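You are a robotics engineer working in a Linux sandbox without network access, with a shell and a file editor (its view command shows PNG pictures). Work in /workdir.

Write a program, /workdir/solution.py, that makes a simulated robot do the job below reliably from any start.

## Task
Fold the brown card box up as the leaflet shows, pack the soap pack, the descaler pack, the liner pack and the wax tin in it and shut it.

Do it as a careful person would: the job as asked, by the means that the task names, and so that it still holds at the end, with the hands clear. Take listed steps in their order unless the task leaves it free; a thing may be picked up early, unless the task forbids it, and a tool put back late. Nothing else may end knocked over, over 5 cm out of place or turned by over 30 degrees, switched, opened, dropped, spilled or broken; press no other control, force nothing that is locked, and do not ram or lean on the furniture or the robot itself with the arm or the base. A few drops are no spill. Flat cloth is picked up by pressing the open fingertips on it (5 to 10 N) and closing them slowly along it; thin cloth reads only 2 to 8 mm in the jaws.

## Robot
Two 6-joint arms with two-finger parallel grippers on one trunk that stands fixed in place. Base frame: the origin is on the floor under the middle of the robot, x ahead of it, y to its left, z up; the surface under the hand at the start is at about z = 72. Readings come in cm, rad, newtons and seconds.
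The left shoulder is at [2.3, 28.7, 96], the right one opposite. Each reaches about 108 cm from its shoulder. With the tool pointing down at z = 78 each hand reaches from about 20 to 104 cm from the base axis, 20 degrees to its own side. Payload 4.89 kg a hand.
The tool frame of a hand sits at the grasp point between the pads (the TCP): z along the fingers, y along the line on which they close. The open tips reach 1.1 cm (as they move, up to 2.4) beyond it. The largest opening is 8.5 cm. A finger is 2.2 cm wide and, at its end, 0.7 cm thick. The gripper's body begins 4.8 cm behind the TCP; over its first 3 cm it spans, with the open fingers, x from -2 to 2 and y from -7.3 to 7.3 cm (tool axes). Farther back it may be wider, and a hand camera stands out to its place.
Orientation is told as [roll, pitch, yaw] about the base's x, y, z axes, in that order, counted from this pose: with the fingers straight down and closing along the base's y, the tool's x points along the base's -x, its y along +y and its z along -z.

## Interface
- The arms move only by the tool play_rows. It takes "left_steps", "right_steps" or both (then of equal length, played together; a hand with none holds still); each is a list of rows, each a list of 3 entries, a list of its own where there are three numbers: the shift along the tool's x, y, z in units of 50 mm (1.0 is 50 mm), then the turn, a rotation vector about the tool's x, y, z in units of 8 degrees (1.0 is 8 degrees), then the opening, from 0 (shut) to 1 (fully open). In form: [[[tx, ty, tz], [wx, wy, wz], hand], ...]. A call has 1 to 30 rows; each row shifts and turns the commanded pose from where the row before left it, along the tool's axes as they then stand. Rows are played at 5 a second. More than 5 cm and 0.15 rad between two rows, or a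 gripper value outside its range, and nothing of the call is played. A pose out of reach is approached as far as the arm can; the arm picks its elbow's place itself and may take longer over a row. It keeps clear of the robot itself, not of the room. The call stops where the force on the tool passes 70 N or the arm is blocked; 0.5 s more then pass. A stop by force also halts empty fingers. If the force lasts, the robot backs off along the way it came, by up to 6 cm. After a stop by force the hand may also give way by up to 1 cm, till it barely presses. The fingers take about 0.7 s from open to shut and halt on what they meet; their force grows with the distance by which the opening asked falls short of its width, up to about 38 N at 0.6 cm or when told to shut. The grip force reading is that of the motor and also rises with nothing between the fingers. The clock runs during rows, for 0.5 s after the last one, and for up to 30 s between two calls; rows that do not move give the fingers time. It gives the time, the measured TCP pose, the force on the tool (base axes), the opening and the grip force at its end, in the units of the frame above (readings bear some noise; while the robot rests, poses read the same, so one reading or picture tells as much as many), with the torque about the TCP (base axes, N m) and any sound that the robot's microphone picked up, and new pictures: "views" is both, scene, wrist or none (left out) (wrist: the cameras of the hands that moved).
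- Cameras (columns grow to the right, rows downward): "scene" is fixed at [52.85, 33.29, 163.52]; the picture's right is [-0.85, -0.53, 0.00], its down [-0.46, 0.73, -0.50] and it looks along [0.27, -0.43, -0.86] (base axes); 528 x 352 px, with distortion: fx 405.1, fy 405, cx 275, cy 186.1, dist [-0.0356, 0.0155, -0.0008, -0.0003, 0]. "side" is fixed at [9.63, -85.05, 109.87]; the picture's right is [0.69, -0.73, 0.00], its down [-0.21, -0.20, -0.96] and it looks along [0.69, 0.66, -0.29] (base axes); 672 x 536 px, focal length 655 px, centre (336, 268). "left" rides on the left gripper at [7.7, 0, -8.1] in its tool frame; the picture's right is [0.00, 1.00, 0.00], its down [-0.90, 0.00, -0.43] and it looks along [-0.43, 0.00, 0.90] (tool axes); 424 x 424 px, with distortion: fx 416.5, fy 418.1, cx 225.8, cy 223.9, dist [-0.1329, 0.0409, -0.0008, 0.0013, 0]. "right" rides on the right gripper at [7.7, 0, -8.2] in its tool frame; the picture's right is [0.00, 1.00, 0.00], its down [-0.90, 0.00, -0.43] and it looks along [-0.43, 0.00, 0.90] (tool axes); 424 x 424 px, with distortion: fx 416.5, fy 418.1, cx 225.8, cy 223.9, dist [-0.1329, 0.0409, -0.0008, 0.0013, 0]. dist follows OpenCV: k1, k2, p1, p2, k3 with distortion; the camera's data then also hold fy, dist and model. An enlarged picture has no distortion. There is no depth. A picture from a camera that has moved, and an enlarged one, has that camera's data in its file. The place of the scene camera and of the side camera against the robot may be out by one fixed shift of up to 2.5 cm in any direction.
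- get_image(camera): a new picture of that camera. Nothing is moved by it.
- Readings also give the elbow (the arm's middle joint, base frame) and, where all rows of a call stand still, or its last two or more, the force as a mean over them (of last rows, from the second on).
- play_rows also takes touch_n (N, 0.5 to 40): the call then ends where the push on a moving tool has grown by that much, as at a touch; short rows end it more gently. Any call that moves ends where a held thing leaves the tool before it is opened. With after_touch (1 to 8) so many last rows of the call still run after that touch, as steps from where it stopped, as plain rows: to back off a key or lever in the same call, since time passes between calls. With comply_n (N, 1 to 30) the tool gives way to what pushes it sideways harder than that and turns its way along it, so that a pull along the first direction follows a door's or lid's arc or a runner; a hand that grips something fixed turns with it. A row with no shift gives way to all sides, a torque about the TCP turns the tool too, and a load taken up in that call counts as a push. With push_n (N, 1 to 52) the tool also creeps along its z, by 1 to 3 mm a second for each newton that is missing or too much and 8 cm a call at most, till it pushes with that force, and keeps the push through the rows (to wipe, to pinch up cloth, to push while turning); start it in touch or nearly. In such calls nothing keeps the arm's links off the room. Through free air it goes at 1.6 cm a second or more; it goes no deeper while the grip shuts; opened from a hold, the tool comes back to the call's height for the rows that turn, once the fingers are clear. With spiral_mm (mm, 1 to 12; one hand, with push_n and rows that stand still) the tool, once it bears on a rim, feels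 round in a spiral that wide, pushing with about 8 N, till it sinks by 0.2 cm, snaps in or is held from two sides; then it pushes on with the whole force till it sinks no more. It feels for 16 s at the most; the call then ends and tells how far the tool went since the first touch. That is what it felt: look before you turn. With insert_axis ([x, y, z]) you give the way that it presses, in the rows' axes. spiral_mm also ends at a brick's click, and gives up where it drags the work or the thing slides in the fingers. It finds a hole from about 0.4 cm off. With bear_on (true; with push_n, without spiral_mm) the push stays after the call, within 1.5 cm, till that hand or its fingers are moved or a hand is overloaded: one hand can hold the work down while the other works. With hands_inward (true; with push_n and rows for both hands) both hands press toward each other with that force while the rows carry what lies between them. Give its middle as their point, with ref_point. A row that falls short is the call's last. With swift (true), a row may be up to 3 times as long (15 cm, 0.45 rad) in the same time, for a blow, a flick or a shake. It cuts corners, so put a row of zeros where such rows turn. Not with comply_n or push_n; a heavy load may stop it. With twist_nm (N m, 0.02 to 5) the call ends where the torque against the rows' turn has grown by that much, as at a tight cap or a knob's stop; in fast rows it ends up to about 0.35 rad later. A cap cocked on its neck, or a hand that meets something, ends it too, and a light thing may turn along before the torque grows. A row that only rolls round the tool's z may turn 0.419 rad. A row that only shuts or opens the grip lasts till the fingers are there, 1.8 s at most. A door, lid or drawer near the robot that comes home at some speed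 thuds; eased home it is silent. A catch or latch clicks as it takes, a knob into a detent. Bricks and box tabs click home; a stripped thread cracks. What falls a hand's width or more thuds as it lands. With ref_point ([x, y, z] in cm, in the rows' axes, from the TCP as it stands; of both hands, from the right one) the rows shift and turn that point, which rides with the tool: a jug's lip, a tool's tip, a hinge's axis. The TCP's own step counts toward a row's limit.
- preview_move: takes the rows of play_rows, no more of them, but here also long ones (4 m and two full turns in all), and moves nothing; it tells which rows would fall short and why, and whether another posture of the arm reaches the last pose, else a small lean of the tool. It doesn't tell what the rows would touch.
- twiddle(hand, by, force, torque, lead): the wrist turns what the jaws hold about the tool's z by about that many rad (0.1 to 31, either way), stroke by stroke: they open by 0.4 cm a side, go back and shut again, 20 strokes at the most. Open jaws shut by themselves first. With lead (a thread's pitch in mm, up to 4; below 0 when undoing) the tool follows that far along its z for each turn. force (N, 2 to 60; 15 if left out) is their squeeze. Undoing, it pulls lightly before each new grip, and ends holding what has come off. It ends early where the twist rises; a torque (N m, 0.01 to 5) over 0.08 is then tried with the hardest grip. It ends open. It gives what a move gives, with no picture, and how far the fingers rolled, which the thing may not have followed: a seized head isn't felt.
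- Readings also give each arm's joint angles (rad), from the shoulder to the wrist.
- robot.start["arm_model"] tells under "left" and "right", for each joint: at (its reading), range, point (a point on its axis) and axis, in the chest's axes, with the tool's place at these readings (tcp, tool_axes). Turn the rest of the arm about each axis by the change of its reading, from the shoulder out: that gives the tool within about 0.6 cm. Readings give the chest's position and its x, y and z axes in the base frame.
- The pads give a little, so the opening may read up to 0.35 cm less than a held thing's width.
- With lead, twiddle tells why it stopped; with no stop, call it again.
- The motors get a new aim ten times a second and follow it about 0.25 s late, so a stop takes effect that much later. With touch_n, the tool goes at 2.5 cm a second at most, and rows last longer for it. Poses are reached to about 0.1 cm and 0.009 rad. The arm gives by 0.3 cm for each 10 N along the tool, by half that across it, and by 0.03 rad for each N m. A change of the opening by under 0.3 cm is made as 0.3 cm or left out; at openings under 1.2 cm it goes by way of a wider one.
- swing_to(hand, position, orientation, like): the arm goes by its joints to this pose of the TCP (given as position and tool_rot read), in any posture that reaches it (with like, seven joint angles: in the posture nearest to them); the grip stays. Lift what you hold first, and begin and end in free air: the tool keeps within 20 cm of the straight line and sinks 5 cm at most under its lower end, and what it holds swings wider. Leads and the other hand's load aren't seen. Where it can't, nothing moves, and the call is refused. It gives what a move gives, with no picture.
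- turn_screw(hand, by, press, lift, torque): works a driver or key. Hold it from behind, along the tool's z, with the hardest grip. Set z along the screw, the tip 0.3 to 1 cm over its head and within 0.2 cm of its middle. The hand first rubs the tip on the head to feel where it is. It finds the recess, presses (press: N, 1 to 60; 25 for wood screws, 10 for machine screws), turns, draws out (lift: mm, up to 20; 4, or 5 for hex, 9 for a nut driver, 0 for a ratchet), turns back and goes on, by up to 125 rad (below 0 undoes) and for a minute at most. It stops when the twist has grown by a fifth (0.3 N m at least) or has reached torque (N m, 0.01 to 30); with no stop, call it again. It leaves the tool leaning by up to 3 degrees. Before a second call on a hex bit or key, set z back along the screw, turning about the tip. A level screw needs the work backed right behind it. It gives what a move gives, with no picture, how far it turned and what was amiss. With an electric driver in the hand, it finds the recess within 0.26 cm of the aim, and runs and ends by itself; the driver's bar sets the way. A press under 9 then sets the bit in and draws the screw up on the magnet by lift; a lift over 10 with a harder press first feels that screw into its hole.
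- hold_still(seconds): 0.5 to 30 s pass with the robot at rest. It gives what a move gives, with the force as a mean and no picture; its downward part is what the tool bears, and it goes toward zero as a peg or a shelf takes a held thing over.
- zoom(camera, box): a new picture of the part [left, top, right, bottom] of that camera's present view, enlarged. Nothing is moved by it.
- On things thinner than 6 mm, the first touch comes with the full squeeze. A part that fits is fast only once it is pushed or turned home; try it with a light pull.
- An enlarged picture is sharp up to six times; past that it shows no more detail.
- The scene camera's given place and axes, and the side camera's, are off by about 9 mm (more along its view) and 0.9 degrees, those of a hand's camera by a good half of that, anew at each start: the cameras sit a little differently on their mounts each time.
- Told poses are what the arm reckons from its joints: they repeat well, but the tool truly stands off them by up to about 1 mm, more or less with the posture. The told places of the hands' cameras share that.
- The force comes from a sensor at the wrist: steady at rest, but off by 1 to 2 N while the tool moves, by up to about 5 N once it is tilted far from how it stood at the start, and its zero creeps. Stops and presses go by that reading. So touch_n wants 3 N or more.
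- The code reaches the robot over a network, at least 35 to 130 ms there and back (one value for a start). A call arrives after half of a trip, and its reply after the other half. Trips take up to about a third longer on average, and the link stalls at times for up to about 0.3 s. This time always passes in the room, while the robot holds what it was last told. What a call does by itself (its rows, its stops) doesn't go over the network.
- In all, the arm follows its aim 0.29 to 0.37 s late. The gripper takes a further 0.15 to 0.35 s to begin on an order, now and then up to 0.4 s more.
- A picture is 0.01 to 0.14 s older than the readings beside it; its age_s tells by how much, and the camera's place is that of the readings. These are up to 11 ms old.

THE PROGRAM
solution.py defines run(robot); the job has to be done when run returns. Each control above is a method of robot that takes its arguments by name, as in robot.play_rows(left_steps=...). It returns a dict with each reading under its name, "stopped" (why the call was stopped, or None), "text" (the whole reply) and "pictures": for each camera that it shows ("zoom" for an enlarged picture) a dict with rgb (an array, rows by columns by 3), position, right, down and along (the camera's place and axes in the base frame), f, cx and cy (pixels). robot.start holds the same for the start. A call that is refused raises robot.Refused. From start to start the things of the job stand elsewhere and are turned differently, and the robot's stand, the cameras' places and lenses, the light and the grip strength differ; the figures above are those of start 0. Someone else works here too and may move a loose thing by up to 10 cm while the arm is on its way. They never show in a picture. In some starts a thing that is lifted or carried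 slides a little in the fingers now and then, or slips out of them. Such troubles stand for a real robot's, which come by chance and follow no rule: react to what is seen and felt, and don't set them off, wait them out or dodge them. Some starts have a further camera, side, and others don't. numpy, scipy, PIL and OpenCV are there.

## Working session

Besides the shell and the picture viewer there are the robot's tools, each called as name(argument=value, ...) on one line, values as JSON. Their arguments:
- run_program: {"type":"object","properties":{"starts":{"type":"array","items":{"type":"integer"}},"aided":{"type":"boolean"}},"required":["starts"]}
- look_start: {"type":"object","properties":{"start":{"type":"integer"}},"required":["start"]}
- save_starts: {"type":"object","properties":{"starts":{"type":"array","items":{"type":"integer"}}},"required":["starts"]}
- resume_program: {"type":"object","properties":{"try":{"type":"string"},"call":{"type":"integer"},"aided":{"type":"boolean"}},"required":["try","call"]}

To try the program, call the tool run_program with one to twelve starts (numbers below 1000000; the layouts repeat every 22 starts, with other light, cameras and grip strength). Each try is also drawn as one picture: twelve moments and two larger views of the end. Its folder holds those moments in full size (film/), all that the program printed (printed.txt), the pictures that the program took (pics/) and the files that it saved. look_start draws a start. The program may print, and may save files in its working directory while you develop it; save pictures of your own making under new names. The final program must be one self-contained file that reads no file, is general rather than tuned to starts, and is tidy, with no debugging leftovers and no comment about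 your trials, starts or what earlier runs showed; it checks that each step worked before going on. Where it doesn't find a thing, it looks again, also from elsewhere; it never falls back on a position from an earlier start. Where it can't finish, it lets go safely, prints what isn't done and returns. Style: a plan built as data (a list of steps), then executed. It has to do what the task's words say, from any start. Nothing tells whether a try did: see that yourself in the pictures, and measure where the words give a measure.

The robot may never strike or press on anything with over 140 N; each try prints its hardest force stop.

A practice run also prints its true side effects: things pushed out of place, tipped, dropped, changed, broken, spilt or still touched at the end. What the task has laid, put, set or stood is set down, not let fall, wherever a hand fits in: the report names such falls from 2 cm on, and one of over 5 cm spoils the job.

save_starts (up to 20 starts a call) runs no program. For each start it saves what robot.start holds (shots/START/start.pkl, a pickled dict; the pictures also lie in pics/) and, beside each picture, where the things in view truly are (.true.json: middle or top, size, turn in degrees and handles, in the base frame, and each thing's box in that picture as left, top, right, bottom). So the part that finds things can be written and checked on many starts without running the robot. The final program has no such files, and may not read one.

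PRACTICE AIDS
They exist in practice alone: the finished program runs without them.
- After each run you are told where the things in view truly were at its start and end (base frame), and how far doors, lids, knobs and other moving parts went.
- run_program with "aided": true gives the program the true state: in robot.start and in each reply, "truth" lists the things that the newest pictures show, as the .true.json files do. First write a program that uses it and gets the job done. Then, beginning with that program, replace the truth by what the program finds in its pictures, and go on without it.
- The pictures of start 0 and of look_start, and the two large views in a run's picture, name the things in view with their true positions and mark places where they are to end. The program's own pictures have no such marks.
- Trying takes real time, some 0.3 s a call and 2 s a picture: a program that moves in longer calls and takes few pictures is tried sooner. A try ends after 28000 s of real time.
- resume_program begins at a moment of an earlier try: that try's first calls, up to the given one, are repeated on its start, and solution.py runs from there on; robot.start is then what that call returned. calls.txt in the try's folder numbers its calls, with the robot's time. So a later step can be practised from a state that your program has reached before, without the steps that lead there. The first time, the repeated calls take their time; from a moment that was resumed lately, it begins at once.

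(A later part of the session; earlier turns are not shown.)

```bash
cd /workdir; cat src/g_steps.py
```

```text
# ---------------------------------------------------------------- steps: getting ready

def survey(work):
    views = work.scan()
    work.eyes.learn_table(views[2:6])
    work.box = work.eyes.search_box(work.box, views)
    work.box, share = work.eyes.fit(box_parts, work.box, PLACE, views, brownness, calibrate=HANDS)
    require(share > 0.4, "the box is not seen")
    work.box, share = work.eyes.fit(box_parts, work.box, PLACE, views + work.circle("right"), brownness, calibrate=HANDS)
    require(share > 0.5, "the box is not seen")
    for item in ITEMS:
        place = work.eyes.find_item(item, views, work.beside(item))
        require(place, f"the {item.name} is not seen")
        work.places[item] = place
    own = box_parts(work.box) + [item.parts(place)[0] for item, place in work.places.items()]
    work.layout = Layout(work.arms.reach, Room(work.eyes, views, own))
    work.home = work.layout.work_place(work.frame, work.places)


def grips_on(work, item):
    return [grip for _, grip in work.layout.grips(item, work.places[item], work.obstacles(item))]


def packing_grip(work, item):
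    """The best upright grip across the item's width, or None."""
    return next((g for g in grips_on(work, item) if g.axes[2, 2] < -0.999 and g.width == item.size[1]), None)


def set_aside(work, item, keep_off):
    """Move an item to a free place away from the points `keep_off`, if a hand can."""
    def spot(grip):
        obstacles = work.obstacles(item)
        return work.layout.spare_spot(work.places[item], grip, np.concatenate([keep_off, obstacles]), obstacles)

    if work.take(item, lambda: next((grip for grip in grips_on(work, item)[:4] if spot(grip)), None)):
        grip = work.load[1]
        work.put(spot(grip) or work.places[item])
        work.locate(item, grip.hand)


def clear_way(work, frames, room=2.0):
    """Move the items that lie where the box will pass, or where the fingers will work on it."""
    keep_off = np.concatenate([frame.to_world(BLANK) for frame in frames]
                              + [frame.to_world(FINGER_ROOM) for frame in (frames[0], frames[-1])])
    for item in in_the_way(work.loose, keep_off, room):
        set_aside(work, item, keep_off)


def drag_nearer(work):
    """Draw the flat box by a fingertip to where both hands can raise a side."""
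    goal = work.layout.drag(work.frame, work.loose)
    shift = goal.origin - work.frame.origin
    clear_way(work, [Frame(*(work.frame.origin + k * shift)[:2], goal.yaw) for k in np.linspace(0, 1, 6)] + [work.home])
    middle = work.frame.to_world(MIDDLE)
    hand = min(HANDS, key=lambda h: np.linalg.norm(work.arms.reach[h].shoulder - middle))
    way = work.frame.axes.T @ (work.arms.reach[hand].shoulder - middle)
    work.hold(hand, vec(*MIDDLE) + UP * CARD, tool_axes(way, way, 20), 12)
    work.arms.go(hand, Pose(work.arms.aim[hand].p + shift), STILL, step=0.6)
    work.watch()


def make_handle(work, lift):
    """Raise a side where the box lies, so that a hand can take the box by it."""
    name, way = NAMED[lift.side] + " side", (lift.side, 0)
    finger = edge_finger(work.frame, way, 0, lift.camera)
    lookout = work.arms.above(lift.pusher, finger(14.5, 1))
    work.hold(lift.holder, (-4 * lift.side, 0, CARD), lift.axes, 42, lookout)
    raise_edge(work, lift.pusher, finger, way, SIDE, 5.1, work.box[name])
    work.arms.go(lift.pusher, finger(13, 1), finger(11.3, 2), *arc(finger, SIDE, 4, 90, 110), STILL, step=0.6)
    work.arms.go(lift.pusher, finger(12, 4), finger(13, 10), step=1.5)
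    work.watch({name: 57})
    require(work.box[name] > 40, f"the {name} has not come up")


def slide_home(work, side, slide):
    """Pinch a raised side and slide the box by it. A side that leans out shoves the box as it is let go."""
    arms, hand, name = work.arms, slide.hand, NAMED[side] + " side"
    leaning = work.box[name] < 72
    gap, height, shove = (8, 1.8, 1.3) if leaning else (4, 3.0, 0)
    ready = handle_pose(work.frame, side, slide.camera, gap, 7)
    arms.travel({hand: ready, other(hand): work.lookout(other(hand), ready)})
    work.confirm(other(hand))
    arms.go(other(hand), PARK[other(hand)], step=4.0)
    touched = arms.go(hand, handle_pose(work.frame, side, slide.camera, gap, height), touch_n=6, step=0.5)
    require(not touched, "the fingers met something at the side")
    arms.go(hand, *(Pose(gap=narrower, rows=2) for narrower in range(gap - 2, -1, -2)), Pose(rows=5))
    require(0.1 < arms.gap(hand) < 0.8, "the side is not in the fingers")
    path = slide.path[:-1] + [Frame(*work.home.to_world((side * shove, 0, 0))[:2], work.home.yaw)]
    arms.go(hand, *(handle_pose(frame, side, slide.camera, 0, height) for frame in path), STILL, carrying=True)
    arms.go(hand, Pose(gap=gap - 1, rows=6), raised(arms.aim[hand], 7)._replace(gap=gap - 1))
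    work.box.update(x=work.home.origin[0], y=work.home.origin[1], yaw=work.home.yaw)
    work.watch({name: work.box[name]})


def fetch_box(work):
    """Bring the box to the work place, unless it is there."""
    for _ in range(6):
        if work.at_home:
            return clear_way(work, [work.frame], 0.8)
        handles = [side for side, name in NAMED.items() if work.box[name + " side"] > 40]
        lifts = {side: lift for side in NAMED if not handles and (lift := work.layout.lift(work.frame, side))}
        plan = work.layout.slide(work.frame, work.home, work.loose, handles or lifts)
        if not plan:
            drag_nearer(work)
            continue
        side, slide = plan
        clear_way(work, [work.frame] + slide.path)
        if handles:
            slide_home(work, side, slide)
        else:
            make_handle(work, lifts[side])
    raise Trouble("the box does not come to the work place")


def size_up(work):
    """Bring the left hand's camera into agreement with the right one's."""
    require(work.track(work.watch() + work.circle("left"), {}, calibrate=["left"]), "the box is not seen")


# ---------------------------------------------------------------- steps: folding

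def edge_finger(frame, way, across, camera):
    """Poses (distance out, height) of a shut, upright hand with a pad's back toward a panel that points along `way`."""
    way, axes = vec(*way, 0), tool_axes(camera)
    offset = (0, -0.65 * np.sign(axes[:, 1] @ way), 0)
    return lambda out, z, rows=1: frame.tip(abs(way[[1, 0, 2]]) * across + way * out + UP * z, axes, 0, offset, rows)


def arc(finger, crease, radius, first, last, rise=0.15):
    angles = np.linspace(first, last, 1 + int(np.ceil((last - first) / 10)))
    return [finger(crease + radius * cos(a), rise + radius * sin(a)) for a in angles]


def raise_edge(work, hand, finger, way, crease, length, angle):
    """Press a fingertip against a panel's edge, carry the edge up along its arc, and get behind the panel."""
    arms, holder, edge = work.arms, other(hand), crease + length
    out, held = work.frame.axes @ vec(*way, 0), arms.aim[holder]
    arms.travel({hand: finger(edge + 0.7, 1)})
    if angle > 45:
        return
    depth, brace = 0.8, 0.4
    if angle < 12:
        # The tip must stay on the table to catch the edge, and go slowly not to jam there.
        # A push from the shoulder's side digs it in; one from the far side lifts it.
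        far = out @ unit((arms.aim[hand].p - arms.reach[hand].shoulder) * (1, 1, 0))
        arms.go(hand, finger(edge + 0.7, -0.13, 5))
        arms.go(hand, finger(edge - 0.1, -0.13), step=0.12)
        for _ in range(4):
            arms.move({hand: [finger(edge - 0.1 - depth, -0.28 - 0.14 * far), STILL],
                       holder: [Pose(held.p + brace * out)]}, step=0.12)
            lack = 21 - arms.force(hand) @ out
            require(lack < 10, "the finger does not catch the panel's edge")
            if -7 < lack < 2.5:
                break
            depth, brace = depth + lack / 36, brace + lack / 50
    way_up = [finger(crease + (length - 0.1) * cos(a) - depth * (cos(a) + sin(a) / 4),
                     length * sin(a) - 0.8 * (sin(a) - cos(a) / 4) * min(1, a / 15))
              for a in range(5, 66, 5) if a > angle - 8]
    arms.move({hand: way_up, holder: [Pose()] * (len(way_up) - 5) + [held]}, step=0.6)
    arms.go(hand, finger(crease + 0.6 * length, length + 0.4), finger(edge + 0.8, length - 1), finger(edge + 0.8, 1), step=1.2)


def raise_side(work, side):
    """Card springs back, so the side is bent over far inward."""
    name, finger = NAMED[side] + " side", edge_finger(work.frame, (side, 0), -3, BACK)
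    work.hold("left", (-4 * side, -3, CARD), tool_axes(FRONT, FRONT, 32), 42)
    raise_edge(work, "right", finger, (side, 0), SIDE, 5.1, work.box[name])
    work.arms.go("right", finger(13, 1), finger(11.3, 2), *arc(finger, SIDE, 4, 90, 140),
                 finger(4.7, 2), finger(4.6, 1.1), STILL, step=0.6)
    work.arms.go("right", finger(5.5, 3), finger(10, 5.5), finger(12, 12), step=1.5)
    work.watch({name: 83, NAMED[side] + " back ear": -35, NAMED[side] + " front ear": -35})
    require(work.box[name] > 72, f"the {name} does not stand")


def turn_ears(work, end, first, last):
    """Sweep a finger round each corner at this end, from the angle `first` to `last`."""
    holder, hand, way = ("left", "right", BACK) if end == "back" else ("right", "left", FRONT)
    away = (0, -way[1])
    work.hold(holder, (0, -3 if end == "back" else 11, CARD), tool_axes(away, away, 25), 22)
    for side in NAMED:
        def finger(angle, z=2.2):
            return work.frame.tip((side * (SIDE - 4.2 * sin(angle)), way[1] * (8.02 + 4.2 * cos(angle)), z), tool_axes(way))

        work.arms.travel({hand: finger(first)})
        work.arms.go(hand, *map(finger, np.linspace(first, last, 15)), STILL, step=1.2)
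        work.arms.go(hand, *map(finger, np.linspace(last - 15, 45, 5)), finger(45, 12), step=2)
    names = [f"{name} {end} ear" for name in NAMED.values()]
    work.watch(dict.fromkeys(names, 75 if last < 150 else 93))
    require(all(work.box[name] > 50 for name in names), f"the {end} ears have not turned in")


def crease_inner_wall(work):
    """Fold the inner wall back onto the front wall, so that it stays bent."""
    arms, finger = work.arms, edge_finger(work.frame, FRONT, 0, RIGHT)
    work.hold("right", (0, 5, CARD), tool_axes(BACK, BACK, 25), 42)
    raise_edge(work, "left", finger, FRONT, 13.7, 4.9, work.box["inner wall"])
    arms.go("left", finger(18, 1), finger(16.4, 1.9), finger(13.85, 3.2), *arc(finger, 13.5, 3.25, 90, 160, 0.5), STILL, step=0.6)
    arms.go("left", finger(10.5, 3), finger(12.5, 6.5), finger(16.5, 9), step=1.5)
    work.watch({"inner wall": 79})
    require(work.box["inner wall"] > 60, "the inner wall has not come up")


def roll_front_wall(work):
    """Scoop the front wall up with one finger and curl the inner wall over the ears with the other;
    then the other hand presses the wall's top till the tabs click into their slots."""
    arms, frame = work.arms, work.frame

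    def jaws(v, z, tilt, gap=OPEN, rows=1):
        return frame.tip((0, v, z), tool_axes(RIGHT, FRONT, tilt), gap, (0, gap / 2, 0), rows)

    def curled(angle):
        half, low = 45 + angle / 2, 3 - angle / 90
        span = vec(0.15 + 0.65 * sin(half) + 3 * cos(angle) + 0.15 * sin(angle),
                   5.05 - low + 0.65 * cos(half) - 3 * sin(angle) + 0.15 * cos(angle))
        return jaws(-8.8, low, heading(span), np.linalg.norm(span), 2)

    def clamp(u, z, tilt, gap, rows=1):
        return frame.tip((u, -8.1, z), tool_axes(RIGHT, RIGHT, tilt))._replace(gap=gap, rows=rows)

    def thumb(z, v=-7.3):
        return frame.tip((-4, v, z + 0.22), tool_axes(BACK, LEFT, 20))

    work.hold("right", (0, 5, CARD), tool_axes(BACK, BACK, 25), 42)
    arms.travel({"left": jaws(-16.3, 1.2, 35)})
    scoop = [jaws(-SIDE - WALL * cos(a), 0.3 + 4.4 * sin(a) - a / 50, 35 + a / 4) for a in (10, 20, 35)]
    held = arms.pose("right").p
    arms.go("left", jaws(-15, 0.4, 35), jaws(-13.4, 0.4, 35), *scoop, jaws(-10.3, 2.6, 48), STILL, step=0.4)
    frame = Frame(*(frame.origin + arms.pose("right").p - held)[:2], frame.yaw)   # the scoop may have shoved the box
    arms.go("left", *(jaws(-8.6, 3.2, 54, gap) for gap in np.arange(OPEN, 4.4, -0.5)), STILL, step=0.4)
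    for first in (0, 30, 60):
        arms.go("left", *(curled(first + angle) for angle in (7.5, 15, 22.5, 30)), STILL)
    arms.go("left", jaws(-8.7, 2, 0, 0.95, 6)._replace(gap=0), STILL)
    require(0.6 < arms.gap("left") < 1.4, "the inner wall is not folded against the front wall")
    arms.go("left", clamp(0, 2.2, 0, 1.4, 5), clamp(3, 1.2, 20, 1.4), step=0.6)
    arms.go("right", raised(arms.aim["right"], 10), thumb(9, 2), thumb(8), thumb(6.4), STILL)
    arms.settle("right")
    arms.move({"right": [thumb(4.9), STILL], "left": [Pose(gap=0.9)]}, step=0.3)
    for z in np.arange(4.5, 1.5, -0.35):
        if arms.clicks < TABS and np.linalg.norm(arms.force("right")) < 54:
            arms.go("right", thumb(z), STILL)
    for gap in (1.5, 0) * 4:
        if arms.clicks < TABS:
            arms.go("left", Pose(gap=gap, rows=6))
    arms.go("right", thumb(9), thumb(12, 5))
    arms.go("left", clamp(3, 1.8, 20, 7, 8), clamp(3, 12, 20, 7))
    require(arms.clicks >= TABS, "the tabs have not clicked into their slots")
    work.box.update({"wall top": 84, "inner wall": 95, "left front ear": 90, "right front ear": 90})
    work.watch({"front wall": 90, "left side": 89, "right side": 89})
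    require(work.box["front wall"] > 80, "the front wall does not stand")


def fold_wing(work, side):
    """Fold the wing right over onto the lid and keep it there a moment, so that it stays upright."""
    arms, name, finger = work.arms, NAMED[side] + " wing", edge_finger(work.frame, (side, 0), WING, BACK)
    work.hold("left", (-4 * side, WING, CARD), tool_axes((-side, 0), FRONT, 34), 42)
    raise_edge(work, "right", finger, (side, 0), 8.05, 4.1, work.box[name])
    arms.go("right", finger(11.7, 1), finger(10.5, 1.6), finger(8.4, 2.75), *arc(finger, 8.05, 2.75, 100, 165, 0.4), step=0.6)
    arms.go("right", finger(5.3, -0.4), Pose(rows=20), step=0.3)
    arms.go("right", finger(5.3, 2), finger(7, 5.5), finger(9, 12), step=1.5)
    work.watch({name: 100})
    require(work.box[name] > 85, f"the {name} does not stand")


def fold_flap(work):
    """Bend the flap no farther than upright: it is to spring against the front wall and so keep the lid shut."""
    finger = edge_finger(work.frame, BACK, 0, RIGHT)
    work.hold("left", (0, 17, CARD), tool_axes(FRONT, FRONT, 25), 42)
    raise_edge(work, "right", finger, BACK, 29.1, 4, work.box["flap"])
    work.arms.go("right", finger(32.7, 1), finger(31.5, 1.6), finger(29.45, 2.7), STILL, step=0.6)
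    work.arms.go("right", finger(33.1, 2.7), finger(34, 12), step=1.5)
    work.watch({"flap": 47})
    require(work.box["flap"] > 35, "the flap has not come up")


# ---------------------------------------------------------------- steps: packing and shutting

def pack(work, item):
    """Take an item with an upright hand and set it on its spot in the box."""
    spot = work.frame.to_world((*item.spot, 0))
    astray = np.linalg.norm((frame_of(work.places[item]).origin - spot)[:2]) > 1
    if not work.inside(item) or (astray and packing_grip(work, item)):
        if not packing_grip(work, item):
            set_aside(work, item, work.frame.to_world(FINGER_ROOM))
        require(work.take(item, lambda: packing_grip(work, item)), f"no hand reaches the {item.name}")
        grip = work.load[1]
        goals = [place_at(spot, work.frame.yaw + item.grip_yaw + half - heading(grip.axes[:, 1]), CARD) for half in (0, 180)]
        rolls = [abs(work.arms.reach[grip.hand].posture(*grip_pose(goal, grip, 0)[:2])[2]) for goal in goals]
        work.put(goals[np.argmin(rolls)], boxed=True)
        seen, share = work.eyes.fit_item(item, work.places[item], work.watch(), work.beside(item), FAR_OFF)
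        require(share > 0.3, f"the {item.name} is not seen on its spot")
        work.places[item] = seen
        require(work.inside(item), f"the {item.name} does not lie in the box")
    work.packed.append(item)


def lid_point(wall, lid, along, outward=0.0):
    """A point on the lid's middle line, for these angles of the back wall and of the lid."""
    slope = wall + lid
    return vec(0, SIDE + WALL * cos(wall) + along * cos(slope) + outward * sin(slope),
               CARD / 2 + WALL * sin(wall) + along * sin(slope) - outward * cos(slope))


def hold_corner(work):
    work.hold("left", (8.2, -7.6, 5.1), tool_axes(FRONT, (1, -0.6), 30), 20)


def lift_lid(work):
    """Lift the lid by a wing, so that it stays off the table and a finger gets under it."""
    arms, frame, angle = work.arms, work.frame, np.clip(work.box["right wing"], 90, 100)
    up = vec(cos(angle), 0, sin(angle))
    axes = turn((0, 1, 0), 90 - angle) @ tool_axes(FRONT, BACK, 30)

    def pinch(wall, gap, back=0.0, rows=1):
        swing = turn((1, 0, 0), wall)
        point = vec(0, SIDE, CARD / 2) + swing @ (vec(8.05, 16.1, 0) + 1.9 * up - back * axes[:, 2])
        return frame.tip(point, swing @ axes)._replace(gap=gap, rows=rows)

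    hold_corner(work)
    arms.travel({"right": pinch(0, 4, 6)})
    arms.go("right", pinch(0, 4), pinch(0, 0, rows=8))
    require(0.1 < arms.gap("right") < 0.8, "the wing is not in the fingers")
    arms.go("right", *(pinch(wall, 0) for wall in range(5, 61, 5)), Pose(rows=8), carrying=True)
    arms.go("right", *(pinch(wall, 0) for wall in range(55, 29, -5)), pinch(30, 4, rows=5), pinch(30, 4, 8))
    work.watch({"back wall": 20})
    require(work.box["back wall"] > 9, "the lid has not come up")


def shut_lid(work):
    """One hand pushes the lid over; the other bends the flap in and guides it behind the front wall."""
    arms, frame, axes = work.arms, work.frame, tool_axes(FRONT, BACK, 48)

    def pusher(wall, lid, along=7.0, off=0.0, rows=1):
        outward = vec(0, sin(wall + lid), -cos(wall + lid))
        return frame.tip(lid_point(wall, lid, along, CARD / 2 + 1.1 * abs(axes[:, 0] @ outward) + off), axes, rows=rows)

    def guide(v, z, rows=1):
        return frame.tip((0, v, z), tool_axes(FRONT), 0, (-1.1, 0, 0), rows)

    def flap_edge(flap, lid=68):
        slope = 90 + lid + flap
        return (lid_point(90, lid, LID) + (0, 4 * cos(slope) + 0.15 * sin(slope), 4 * sin(slope) - 0.15 * cos(slope) - 1))[1:]

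    hold_corner(work)
    arms.travel({"right": frame.tip((0, 35, 1.4), axes)})
    arms.go("right", frame.tip((0, 26, 1.4), axes))
    arms.go("right", *(pusher(wall, 0, min(13, 17.8 - 0.12 * wall)) for wall in range(20, 91, 5)),
            *(pusher(90, lid) for lid in (*range(5, 66, 5), 68)), STILL, step=1.5)
    require(np.linalg.norm(arms.force("right")) < 8, "the wings do not enter the box")
    lifted = raised(arms.aim["left"], 2.8)
    arms.go("left", lifted, Pose(lifted.p + frame.axes @ (3, -6, 3)), guide(-13, 12), guide(-11.5, 8), STILL)
    arms.settle("left")
    arms.go("left", *(guide(*flap_edge(flap)) for flap in (*range(50, 101, 5), 103)), STILL, step=0.4)
    arms.go("left", guide(-7.1, 5.6), guide(-7.1, 4.4, 3), STILL, step=0.4)
    arms.go("right", *(pusher(90, lid, rows=4) for lid in (72, 76, 80)), STILL)
    arms.go("left", guide(-7.1, 5.8, 2), guide(-9, 6, 3), guide(-13, 9), step=1)
    arms.go("right", *(pusher(90, lid, rows=4) for lid in (85, 90, 95)), STILL)
    arms.go("right", pusher(90, 90, off=3), pusher(90, 90, off=12), step=1.5)
    work.box["flap"] = 86
    work.watch({"back wall": 88, "lid": 93}, right=frame.tip((0, 27, 24), tool_axes(BACK, BACK, 28), OPEN))
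    require(work.box["back wall"] + work.box["lid"] > 172, "the lid does not stay shut")


def stand_back(work):
    work.arms.travel(PARK)


# ---------------------------------------------------------------- the plan

Step = namedtuple("Step", "title action arguments", defaults=((),))
PLAN = [
    Step("find the box and the four things", survey),
    Step("bring the box to where both hands reach it", fetch_box),
    Step("size the box up with both hands' cameras", size_up),
    *(Step(f"raise the {name} side", raise_side, (side,)) for side, name in NAMED.items()),
    Step("turn the back ears in", turn_ears, ("back", -85, 128)),
    Step("turn the front ears in", turn_ears, ("front", -85, 128)),
    Step("crease the inner wall", crease_inner_wall),
    Step("raise the front wall and lock it over the ears", roll_front_wall),
    Step("square the back ears", turn_ears, ("back", 35, 168)),
    *(Step(f"fold the lid's {name} wing up", fold_wing, (side,)) for side, name in NAMED.items()),
    Step("fold the lid's flap up", fold_flap),
    *(Step(f"pack the {item.name}", pack, (item,)) for item in ITEMS),
    Step("lift the lid", lift_lid),
    Step("shut the lid", shut_lid),
    Step("take the hands away", stand_back),
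]
TRIES = 4


def carry_out(work, step):
    """Try a step; after trouble, let go, look at everything again and try once more."""
    for attempt in range(TRIES):
        try:
            if attempt and work.home:
                work.review()
                fetch_box(work)
            step.action(work, *step.arguments)
            return True
        except Trouble as trouble:
            print(f"{step.title}: {trouble}")
            try:
                work.withdraw()
            except Trouble as further:
                print(f"drawing back: {further}")
    return False


def run(robot):
    work = Work(robot)
    for index, step in enumerate(PLAN):
        if not carry_out(work, step):
            print("Not done:", "; ".join(left.title for left in PLAN[index:]))
            return
    print("The box is folded, packed and shut.")
```

```bash
cd /workdir; ls runs/049_start25 runs/049_start25/film; sed -n 1,5p runs/049_start25/log.txt; grep -n "" runs/049_start25/log.txt | sed -n 255,300p | cut -c1-260; cat runs/049_start25/printed.txt | cut -c1-300
```

```text
runs/049_start25:
calls.txt
film
film.png
log.txt
pics
printed.txt
solution.py
state_0.pkl
state_105.pkl
state_117.pkl
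state_132.pkl
state_154.pkl
state_167.pkl
state_18.pkl
state_184.pkl
state_202.pkl
state_217.pkl
state_242.pkl
state_289.pkl
state_304.pkl
state_319.pkl
state_332.pkl
state_352.pkl
state_353.pkl
state_56.pkl
state_65.pkl
state_83.pkl
state_93.pkl

runs/049_start25/film:
00_0s.png
01_42s.png
02_66s.png
03_104s.png
04_144s.png
05_217s.png
06_271s.png
07_384s.png
08_477s.png
09_664s.png
10_779s.png
11_910s.png
== find the box and the four things
1 t=3 13rows  
2 image {'camera': 'left'}
3 image {'camera': 'right'}
4 t=6 8rows  
255:179 t=460 19rows |l [-4.45 20.37  0.4 ] F[ 1 -5 40] g=0.0/33 |r [ 6.03 20.11  1.29] F[ 0 -1  6] g=0.0/34 rw=156 
256:180 t=466 26rows |l [-4.44 20.37  0.4 ] F[-1 -3 39] g=0.0/33 |r [ 5.92 20.11  0.55] F[ 5 -1 25] g=0.0/32 rw=172 
257:181 t=469 10rows |l [-4.45 20.37  0.4 ] F[ 0 -5 40] g=0.0/33 |r [ 9.69 20.12 12.04] F[1 0 0] g=0.0/34 rw=100 
258:182 t=477 30rows  
259:183 image {'camera': 'left'}
260:184 image {'camera': 'right'}
261:   fit box 0.96 {'x': 0.25, 'y': -0.01, 'yaw': -0.28}
262:   fit box 0.98 {'x': -0.05, 'y': -0.01, 'yaw': 0.11, 'fw': 0.17, 'wt': 0.36, 'iw': 0.0, 'rs': 0.54, 'rw': 3.14, 'rbe': 1.53, 'rfe': -1.82, 'ls': -0.72, 'lbe': 1.5, 'lfe': 0.0}
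263:  [184] seen err=(-0.03,-0.03,-0.3) rw=100/103
264:== fold the lid's left wing up
265:185 t=483 25rows |l [ 4.09 20.2   1.79] F[ 1 -1  0] g=0.0/34  box[-0.  -0.   0.3] 
266:186 image {'camera': 'right'}
267:   fit box 0.97 {'x': 0.11, 'y': 0.02, 'yaw': -0.13}
268:187 t=486 11rows |l [ 4.08 20.24  0.39] F[ 5 -6 23] g=0.0/34  
269:188 t=488 6rows |l [ 4.08 20.24  0.39] F[  8 -10  37] g=0.0/33  
270:189 t=489 4rows |l [ 4.08 20.24  0.39] F[  9 -11  41] g=0.0/33  
271:190 t=494 13rows |l [ 4.07 20.25  0.4 ] F[  9 -10  41] g=0.0/33 |r [-13.5   20.14   1.04] F[ 0  0 -1] g=0.0/33  
272:191 t=495 5rows |l [ 4.07 20.25  0.4 ] F[  9 -10  41] g=0.0/34 |r [-13.55  20.06  -0.02] F[ 0 -2  4] g=0.0/33  
273:192 t=497 7rows |l [ 4.07 20.26  0.4 ] F[  9 -10  41] g=0.0/33 |r [-12.83  20.06   0.  ] F[-4 -1  2] g=0.0/34  
274:193 t=500 11rows |l [ 4.06 20.26  0.39] F[ 17 -11  43] g=0.0/33 |r [-12.68  20.08   0.02] F[-21  -1   4] g=0.0/33  
275:194 t=504 14rows |l [ 4.06 20.26  0.4 ] F[ 9 -7 41] g=0.0/33 |r [-10.35  20.07   3.65] F[-11  -1  13] g=0.0/34 lw=65 
276:195 t=506 7rows |l [ 4.07 20.27  0.4 ] F[10 -8 41] g=0.0/33 |r [-13.68  20.06   0.98] F[ 0 -1  1] g=0.0/34 lw=30 
277:196 t=510 19rows |l [ 4.06 20.27  0.4 ] F[ 9 -7 41] g=0.0/33 |r [-6.12 20.09  1.34] F[ 0 -3  5] g=0.0/34 lw=157 
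278:197 t=516 26rows |l [ 4.05 20.28  0.4 ] F[ 8 -6 40] g=0.0/33 |r [-5.99 20.09  0.56] F[ 4 -1 24] g=0.0/32 lw=172 
279:198 t=519 10rows |l [ 4.05 20.28  0.4 ] F[ 9 -8 41] g=0.0/33 |r [-9.57 20.14 12.02] F[-1  0  1] g=0.0/34 lw=100 
280:199 t=527 30rows  
281:200 t=528 3rows  
282:201 image {'camera': 'left'}
283:202 image {'camera': 'right'}
284:   fit box 0.94 {'x': 0.09, 'y': 0.04, 'yaw': 0.04}
285:   fit box 0.96 {'x': -0.02, 'y': -0.01, 'yaw': -0.02, 'fw': -0.41, 'wt': 0.43, 'iw': 0.0, 'rs': 0.15, 'rw': 12.48, 'rbe': 1.57, 'rfe': -1.96, 'ls': -0.28, 'lw': 0.16, 'lbe': 1.47, 'lfe': 0.0}
286:  [202] seen err=(0.04,0.01,-0.3) lw=100/100
287:== fold the lid's flap up
288:203 t=532 16rows |l [ 0.09 17.02  1.97] F[ 1 -1  0] g=0.0/34  
289:204 image {'camera': 'right'}
290:   fit box 0.96 {'x': 0.12, 'y': 0.02, 'yaw': -0.18}
291:205 t=535 11rows |l [ 0.06 17.05  0.69] F[ 6 -7 27] g=0.0/32  
292:206 t=537 5rows |l [ 0.06 17.06  0.68] F[  9 -10  38] g=0.0/32  
293:207 t=543 21rows |l [ 0.06 17.06  0.68] F[  9 -10  39] g=0.0/32 |r [ 0.03 34.31  0.99] F[-1  0 -1] g=0.0/34  
294:208 t=544 5rows |l [ 0.05 17.06  0.68] F[ 9 -9 38] g=0.0/32 |r [-0.04 34.43 -0.02] F[ 2 -1  3] g=0.0/34  
295:209 t=547 7rows |l [ 0.05 17.07  0.68] F[ 8 -9 39] g=0.0/32 |r [-0.1  33.81  0.01] F[0 4 3] g=0.0/34  
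296:210 t=549 10rows |l [ 0.01 17.15  0.68] F[  9 -17  38] g=0.0/31 |r [-0.1  33.65  0.01] F[ 0 19  5] g=0.0/33  
297:211 t=553 14rows |l [-0.01 17.15  0.7 ] F[ 6 -5 37] g=0.0/32 |r [-0.11 31.38  3.6 ] F[ 3 11 15] g=0.0/33 flap=64 
298:212 t=555 7rows |l [-0.01 17.15  0.7 ] F[ 7 -7 37] g=0.0/33 |r [-0.09 34.63  1.03] F[0 0 1] g=0.0/34 flap=30 
299:213 t=558 12rows |l [-0.01 17.15  0.7 ] F[ 7 -6 37] g=0.0/31 |r [-0.06 30.24  2.64] F[ 0  3 -1] g=0.0/33 flap=95 
300:214 t=561 10rows |l [-0.01 17.15  0.7 ] F[ 7 -6 37] g=0.0/32 |r [-0.1  34.8  12.07] F[1 0 0] g=0.0/34 flap=48 
[0] find the box and the four th
  [18] survey err=(0.11,0.01,-0.5)
  home [ 57.9 -22. ] edge 40.7 wax  err=[ 0.3 -0.   0. ] at [28.2 -8.4  0.9] desc err=[ 0.2 -0.  -0.1] at [43.9 27.   0.9] soap err=[ 0.2 -0.  -0. ] at [26.7 21.9  1. ] line err=[ 0.3  0.  -0. ] at [30.9 10.8  1. ]
[18] bring the box to where both 
  [22] take soap err=[0.2 0.1 0. ] at [26.8 22.   1. ] left tilt 0 w 4.5
  [27] located soap err=[ 0.1 -0.  -0.4] at [36.6 19.8  1. ]
  [45] seen err=(0.10,0.03,-0.4) ls=59/55
  [56] seen err=(0.03,-0.05,0.2)
[56] size the box up with both ha
  [59] seen err=(0.03,-0.06,0.2)
  [65] seen err=(0.00,0.05,0.3)
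[65] raise the right side
  [83] seen err=(0.04,0.07,0.4) rs=82/81 rbe=-30/-30 rfe=-30/-30
[83] raise the left side
  [93] seen err=(0.04,0.01,0.4) ls=81/80 lbe=-31/-34 lfe=-31/-33
[93] turn the back ears in
  [105] seen err=(-0.01,0.06,0.4) rbe=74/84 lbe=74/90
[105] turn the front ears in
  [117] seen err=(-0.01,0.03,0.4) rs=78/81 rfe=73/83 ls=77/80 lfe=73/80
[117] crease the inner wall
  [132] seen err=(0.07,-0.03,0.5) iw=77/79
[132] raise the front wall and loc
  [154] seen err=(0.06,0.04,-0.3) fw=90/92 wt=80/84 iw=100/95 rs=89/87 rfe=90/90 ls=89/88 lfe=90/90
[154] square the back ears
  [167] seen err=(0.07,-0.01,-0.1) rbe=92/95 lbe=93/95
[167] fold the lid's right wing up
  [184] seen err=(-0.03,-0.03,-0.3) rw=100/103
[184] fold the lid's left wing up
  [202] seen err=(0.04,0.01,-0.3) lw=100/100
[202] fold the lid's flap up
  [217] seen err=(0.02,-0.07,-0.2) flap=48/48
[217] pack the wax tin
  [221] take wax  err=[ 0.1 -0.1  0. ] at [-33.3 -10.7   0.9] right tilt 20 w 5.4
  [226] located wax  err=[0.2 0.1 0. ] at [-15.3 -34.5   0.9]
  [230] take wax  err=[0.2 0.1 0. ] at [-15.3 -34.5   1. ] right tilt 0 w 5.4
  [242] seen err=(0.05,-0.07,-0.3)
[242] pack the descaler pack
  [246] take desc err=[ 0.  -0.   0.1] at [ -4.1 -36.2   1. ] right tilt 0 w 4.2
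pack the descaler pack: stopped in row 9 (right hand): the force on the tool passed its limit at 70 N (the readings are from after the stop); the commanded pose is now the measured one
  [252] seen err=(0.05,-0.07,-0.2)
  [268] take desc err=[ 0.1 -0.1 -0.6] at [  0.6 -22.5   1. ] left tilt 0 w 4.2
  [273] located desc err=[-0.  -0.   0.7] at [  9.3 -26.2   0.9]
  [277] take desc err=[-0.1 -0.   0.3] at [  9.3 -26.2   1. ] left tilt 0 w 4.2
  [289] seen err=(0.04,-0.07,-0.2)
[289] pack the soap pack
  [293] take soap err=[ 0.   0.1 -0.3] at [ -8.7 -27.    1. ] left tilt 0 w 4.5
  [304] seen err=(0.07,-0.06,-0.3)
[304] pack the liner pack
  [308] take line err=[-0.  -0.  -0.2] at [-15.6 -18.9   1. ] left tilt 0 w 4.4
  [319] seen err=(0.05,-0.09,-0.2)
[319] lift the lid
  [332] seen err=(-0.00,-0.10,-0.2) bw=0/21
[332] shut the lid
  [352] seen err=(0.06,0.03,-0.4) bw=88/89 lid=94/93 flap=86/86 lbe=90/95
[352] take the hands away
end 353 calls 3258 s sim 909.9
```

```bash
cd /workdir; cat dev.py; cat offline.py; cat b.py
```

```text
# ======== dev hooks
import pickle, base64, time as _time, traceback
np.set_printoptions(suppress=True, precision=2, linewidth=220)
T = {}; N = [0]; W = [None]
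def short(n): return n.replace('brown card box ', '').replace('lid wing', 'wing').replace('lid flap', 'flap')
def ini(n): return ''.join(w[0] for w in n.split()) if ' ' in n else n
def log(*a):
    with open('log.txt', 'a') as f: print(*a, file=f)
def both(*a): print(*a); log(*a)
_call = Arms.call
def call(self, name, **k):
    if DEV.get('film') and name == 'play_rows' and DEV['cur'] in DEV['film']: k['views'] = 'wrist'
    N[0] += 1
    r = _call(self, name, **k)
    for t in r.get('truth') or []: T[short(t['name'])] = t
    if name == 'get_image': log(N[0], 'image', k)
    else:
        w = W[0]; X = w.frame if w and 'x' in w.box else Frame(0, 0, 0); o = f'{N[0]} t={r["time"]:.0f} {len(k.get("left_steps") or k.get("right_steps") or [])}rows'
        for h in HANDS:
            p = self.pose(h)
            if p.p[2] < TABLE + 24: o += f' |{h[0]} {X.to_local(p.p + p.R[:, 2] * tip_reach(p.gap)).round(2)} F{(self.force(h) @ X.axes).round().astype(int)} g={self.gap(h)}/{r[h + "_gripper_force"]:.0f}'
        if r.get('truth'):
            new = {n: t['now'] for n, t in T.items() if 'now' in t}; old = DEV.get('old', {}); DEV['old'] = new
            o += ' ' + ' '.join(f'{ini(n)}={a:.0f}' for n, a in sorted(new.items()) if abs(a - old.get(n, 0)) > .9)
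            b = T.get('brown card box')
            if b and w and 'x' in w.box:
                off = np.append(X.to_local(b['centre'])[:2], wrap(b['yaw'] - X.yaw)).round(1)
                if np.abs((off - DEV.get('off', 0)) * (1, 1, .2)).max() > .14: o += f' box{off}'; DEV['off'] = off
        extra = [l for l in r['text'].split('\n') if not l.startswith(('left', 'right', 'time', 'chest'))]
        log(o, extra or '')
    return r
Arms.call = call
_fit = Eyes.fit
def fit(self, shape, state, spread, *a, **k):
    s, q = _fit(self, shape, state, spread, *a, **k)
    log('   fit', getattr(getattr(shape, '__self__', None), 'name', 'box'), f'{q:.2f}', {ini(n): round(float(s[n] - state[n]), 2) for n in spread})
    return s, q
Eyes.fit = fit
def report(w, tag=''):
    b = T.get('brown card box')
    if not b or 'x' not in w.box: return
    o = f'  [{N[0]}] {tag} err=({w.box["x"] - b["centre"][0]:.2f},{w.box["y"] - b["centre"][1]:.2f},{wrap(w.box["yaw"] - b["yaw"]):.1f})'
    seen = DEV.setdefault('seen', {})
    for n in PANELS:
        if n in T and 'now' in T[n]:
            if abs(T[n]['now'] - seen.get(n, (0, 0))[0]) > 2.5 or abs(w.box[n] - seen.get(n, (0, 0))[1]) > 5:
                seen[n] = T[n]['now'], w.box[n]; o += f' {ini(n)}={T[n]["now"]:.0f}/{w.box[n]:.0f}'
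    both(o)
_track = Work.track
def track(self, *a, **k):
    r = _track(self, *a, **k); report(self, 'seen' if r else 'LOST'); return r
Work.track = track
def item_err(w, it):
    t, p = T.get(it.name), w.places.get(it)
    return t and p and f'{it.name[:4]} err={vec(p["x"] - t["centre"][0], p["y"] - t["centre"][1], 0 if it.round else wrap(p["yaw"] - t["yaw"], 0, 180)).round(1)} at {w.frame.to_local(t["centre"]).round(1)}'
_locate = Work.locate
def locate(self, it, h):
    _locate(self, it, h); both(f'  [{N[0]}] located', item_err(self, it))
Work.locate = locate
_take = Work.take
def take(self, it, choose):
    r = _take(self, it, choose); g = r and self.load[1]
    both(f'  [{N[0]}] take', item_err(self, it), g and f'{g.hand} tilt {np.degrees(np.arccos(-g.axes[2, 2])):.0f} w {g.width}'); return r
Work.take = take
def dump(w, index):
    room = w.layout and w.layout.room
    d = dict(index=index, n=N[0], box=w.box, places={i.name: p for i, p in w.places.items()}, packed=[i.name for i in w.packed], mount=w.eyes.mount, table=w.eyes.table,
             room=room and (room.corner, room.edge, np.float16(room.distance)), home=w.home and (*w.home.origin[:2], w.home.yaw), aim={h: tuple(p) for h, p in w.arms.aim.items()},
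             zero=w.arms.zero, model=DEV['model'], T=T, extra={k: v for k, v in vars(w).items() if isinstance(v, (int, float, str, bool))})
    pickle.dump(d, open(f'state_{N[0]}.pkl', 'wb'))
def restore(robot):
    d = pickle.loads(base64.b64decode(DEV['state'])); robot.start = {**robot.start, **d['model']}; DEV['model'] = d['model']
    w = Work(robot); by = {i.name: i for i in ITEMS}; T.update(d['T']); N[0] = d['n']
    w.box, w.places, w.packed = d['box'], {by[n]: p for n, p in d['places'].items()}, [by[n] for n in d['packed']]
    w.eyes.mount, w.eyes.table = d['mount'], d['table']; w.arms.aim = {h: Pose(*p) for h, p in d['aim'].items()}; w.arms.zero = d['zero']
    vars(w).update(d['extra'])
    if d['room']:
        room = Room.__new__(Room); room.corner, room.edge, room.distance = d['room'][0], d['room'][1], np.float64(d['room'][2])
        w.layout, w.home = Layout(w.arms.reach, room), Frame(*d['home'])
    return w, d['index']
_carry = carry_out
def carry_out(work, step):
    DEV['cur'] = step.title; dump(work, PLAN.index(step)); t = _time.time()
    log('==', step.title); print(f'[{N[0]}] {step.title[:28]}')
    return _carry(work, step)
_run = run
def run(robot):
    global TRIES
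    TRIES = DEV.get('tries', TRIES); t0 = _time.time()
    if DEV.get('state'): w, first = restore(robot)
    else:
        DEV['model'] = {k: robot.start[k] for k in ('arm_model', 'chest position')}; w, first = Work(robot), 0
        for t in robot.start.get('truth') or []: T[short(t['name'])] = t
    W[0] = w
    if DEV.get('hook'): globals()[DEV['hook']](w); return
    for step in PLAN[first:DEV.get('until')]:
        if not carry_out(w, step): print('GAVE UP'); break
        if step.action is survey: report(w, 'survey'); both('  home', w.home.origin[:2], 'edge', w.layout.room.edge, *[item_err(w, i) for i in ITEMS])
    dump(w, PLAN.index(step) + 1); print('end', N[0], 'calls', round(_time.time() - t0), 's', 'sim', w.arms.reading['time'])
import sys,glob,pickle,base64,os
src=''.join(open(f).read() for f in sorted(glob.glob('/workdir/src/*.py')))
exec(src); DEV={}; exec(open('/workdir/dev.py').read())
def log(*a): pass
class Rb: start=pickle.load(open('/workdir/shots/0/start.pkl','rb'))
def state(f):
    DEV['state']=base64.b64encode(open(f,'rb').read()); w,i=restore(Rb()); W[0]=w; return w
import json,re
from PIL import Image
def pose_of(f,gap=8.5):
    p=json.load(open(f[:-4]+'.json'))
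    R=np.array([p['right'],p['down'],p['along']]).T@np.array([[0,1,0],[-.903,0,-.429],[-.429,0,.903]])
    return Pose(p['position']-R@vec(7.7,0,-8.15),R,gap)
def load(f,gap=8.5,balls=((),())):
    p=json.load(open(f[:-4]+'.json'));p['rgb']=np.array(Image.open(f).convert('RGB'))
    R=np.array([p['right'],p['down'],p['along']]).T@np.array([[0,1,0],[-.903,0,-.429],[-.429,0,.903]])
    return View(os.path.basename(f)[:-4].split('_')[1],p,Pose(p['position']-R@vec(7.7,0,-8.15),R,gap),balls)
def pics(d):
    """call number -> picture file"""
    fs=[f for f in sorted(glob.glob(d+'/pics/*.png')) if '/000_' not in f]
    ns=[int(l.split()[0]) for l in open(d+'/log.txt') if re.match(r'\d+ image',l)]
    assert len(fs)==len(ns),(len(fs),len(ns)); return dict(zip(ns,fs))
def states(d): return {int(f.split('_')[-1][:-4]):f for f in sorted(glob.glob(d+'/state_*.pkl'),key=lambda f:int(f.split('_')[-1][:-4]))}
#!/usr/bin/env python3
"""b.py final | b.py [key=value ...]  (state=runs/NNN_startS/state_K.pkl until=N tries=N film=title,.. extra=file.py hook=name)"""
import sys, glob, base64
src = ''.join(open(f).read() for f in sorted(glob.glob('/workdir/src/*.py')))
if sys.argv[1:] != ['final']:
    D = dict(a.split('=', 1) for a in sys.argv[1:])
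    for k in ('until', 'tries'):
        if k in D: D[k] = int(D[k])
    if 'state' in D: D['state'] = base64.b64encode(open(D['state'], 'rb').read()).decode()
    if 'film' in D: D['film'] = D['film'].split(',')
    src += f'\nDEV = {D!r}\n' + open('/workdir/dev.py').read()
    if 'extra' in D: src += open(D['extra']).read()
open('/workdir/solution.py', 'w').write(src)
compile(src, 'solution.py', 'exec')
```

```bash
cd /workdir; awk '/== pack the descaler/,/== pack the soap/' runs/049_start25/log.txt | cut -c1-330 | head -50; grep -n "^24[0-9]\|^25[0-2]" runs/049_start25/calls.txt | cut -c1-250
```

```text
== pack the descaler pack
243 t=639 24rows |r [ -4.34 -36.13   5.47] F[0 0 0] g=6.44/0  
244 image {'camera': 'right'}
   fit descaler pack 0.99 {'x': -0.07, 'y': 0.1, 'yaw': 0.18}
245 t=642 9rows |r [ -4.16 -36.22   1.09] F[0 1 1] g=6.44/0  
246 t=645 10rows |r [ -4.15 -36.21   0.67] F[0 0 2] g=4.16/13  
  [246] take desc err=[ 0.  -0.   0.1] at [ -4.1 -36.2   1. ] right tilt 0 w 4.2
247 t=648 13rows |r [  0.37 -22.2    1.96] F[0 0 0] g=4.2/0  ['stops so far: 1, the hardest at 70 N', 'stopped in row 9 (right hand): the force on the tool passed its limit at 70 N (the readings are from after the stop); the commanded pose is now the measured one']
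248 t=650 5rows |r [  0.35 -22.21   1.93] F[0 0 0] g=3.88/0  ['stops so far: 1, the hardest at 70 N', "stopped in row 2 (right hand): the force on the tool changed by as much as was asked; the commanded pose now lies on the row's line, as far along as the tool got"]
249 t=653 11rows |r [  0.41 -22.11   9.09] F[0 0 0] g=4.81/0  ['stops so far: 1, the hardest at 70 N']
250 t=658 22rows  ['stops so far: 1, the hardest at 70 N']
251 image {'camera': 'left'}
252 image {'camera': 'right'}
   fit box 0.95 {'x': 0.04, 'y': 0.02, 'yaw': -0.01}
   fit box 0.96 {'x': -0.04, 'y': -0.02, 'yaw': 0.03, 'fw': 0.05, 'wt': 0.23, 'iw': 0.0, 'bw': 1.9, 'lid': -2.54, 'flap': 0.72, 'rs': 0.47, 'rw': 1.67, 'rbe': 1.5, 'rfe': -1.06, 'ls': -0.45, 'lw': 0.3, 'lbe': 1.43, 'lfe': -0.82}
  [252] seen err=(0.05,-0.07,-0.2)
253 t=664 20rows  ['stops so far: 1, the hardest at 70 N']
254 image {'camera': 'left'}
255 image {'camera': 'right'}
256 t=666 8rows  ['stops so far: 1, the hardest at 70 N']
257 image {'camera': 'left'}
258 image {'camera': 'right'}
259 t=670 15rows  ['stops so far: 1, the hardest at 70 N']
260 image {'camera': 'left'}
261 image {'camera': 'right'}
262 t=673 8rows  ['stops so far: 1, the hardest at 70 N']
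263 image {'camera': 'left'}
264 image {'camera': 'right'}
   fit descaler pack 0.99 {'x': 0.06, 'y': 0.48, 'yaw': 0.54}
   fit soap pack 0.36 {'x': -0.4, 'y': 0.75, 'yaw': 0.48}
   fit soap pack 1.00 {'x': 0.3, 'y': 0.53, 'yaw': -0.47}
   fit soap pack 0.42 {'x': 1.34, 'y': -2.03, 'yaw': -4.62}
   fit liner pack 0.98 {'x': 2.38, 'y': 0.94, 'yaw': 0.96}
   fit liner pack 0.98 {'x': -0.63, 'y': -0.36, 'yaw': -1.57}
   fit liner pack 0.04 {'x': -0.77, 'y': 0.02, 'yaw': -2.71}
   fit liner pack 0.16 {'x': -0.82, 'y': -1.08, 'yaw': 3.74}
   fit liner pack 0.20 {'x': -2.3, 'y': -0.58, 'yaw': 35.7}
   fit liner pack 0.00 {'x': 0.0, 'y': 0.0, 'yaw': 0.0}
   fit liner pack 0.00 {'x': 0.0, 'y': -0.0, 'yaw': -0.0}
265 t=678 14rows |l [  0.41 -22.38   5.08] F[ 0  0 -1] g=6.44/0  ['stops so far: 1, the hardest at 70 N']
266 image {'camera': 'left'}
   fit descaler pack 0.97 {'x': -0.08, 'y': 0.02, 'yaw': 0.16}
267 t=680 9rows |l [  0.47 -22.41   1.12] F[0 0 0] g=6.44/0  ['stops so far: 1, the hardest at 70 N']
268 t=684 10rows |l [  0.46 -22.41   0.71] F[ 0 -1  1] g=4.16/11  ['stops so far: 1, the hardest at 70 N']
  [268] take desc err=[ 0.1 -0.1 -0.6] at [  0.6 -22.5   1. ] left tilt 0 w 4.2
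269 t=687 11rows |l [  9.21 -26.11   1.85] F[0 0 0] g=4.16/11  ['stops so far: 1, the hardest at 70 N']
270 t=688 4rows |l [  9.26 -26.12   0.71] F[0 0 1] g=4.16/11  ['stops so far: 1, the hardest at 70 N', "stopped in row 4 (left hand): the force on the tool changed by as much as was asked; the commanded pose now lies on the row's line, as far along as the tool got"]
271 t=692 11rows |l [  9.25 -26.14   7.89] F[0 0 0] g=4.81/0  ['stops so far: 1, the hardest at 70 N']
272 t=695 11rows  ['stops so far: 1, the hardest at 70 N']
273 image {'camera': 'left'}
240:240 633.1 s play_rows
241:241 633.2 s get_image
242:242 633.4 s get_image
243:243 639.2 s play_rows
244:244 639.3 s get_image
245:245 641.9 s play_rows
246:246 645.2 s play_rows
247:247 648.4 s play_rows
248:248 649.5 s play_rows
249:249 652.8 s play_rows
250:250 657.9 s play_rows
251:251 658.0 s get_image
252:252 658.1 s get_image
```

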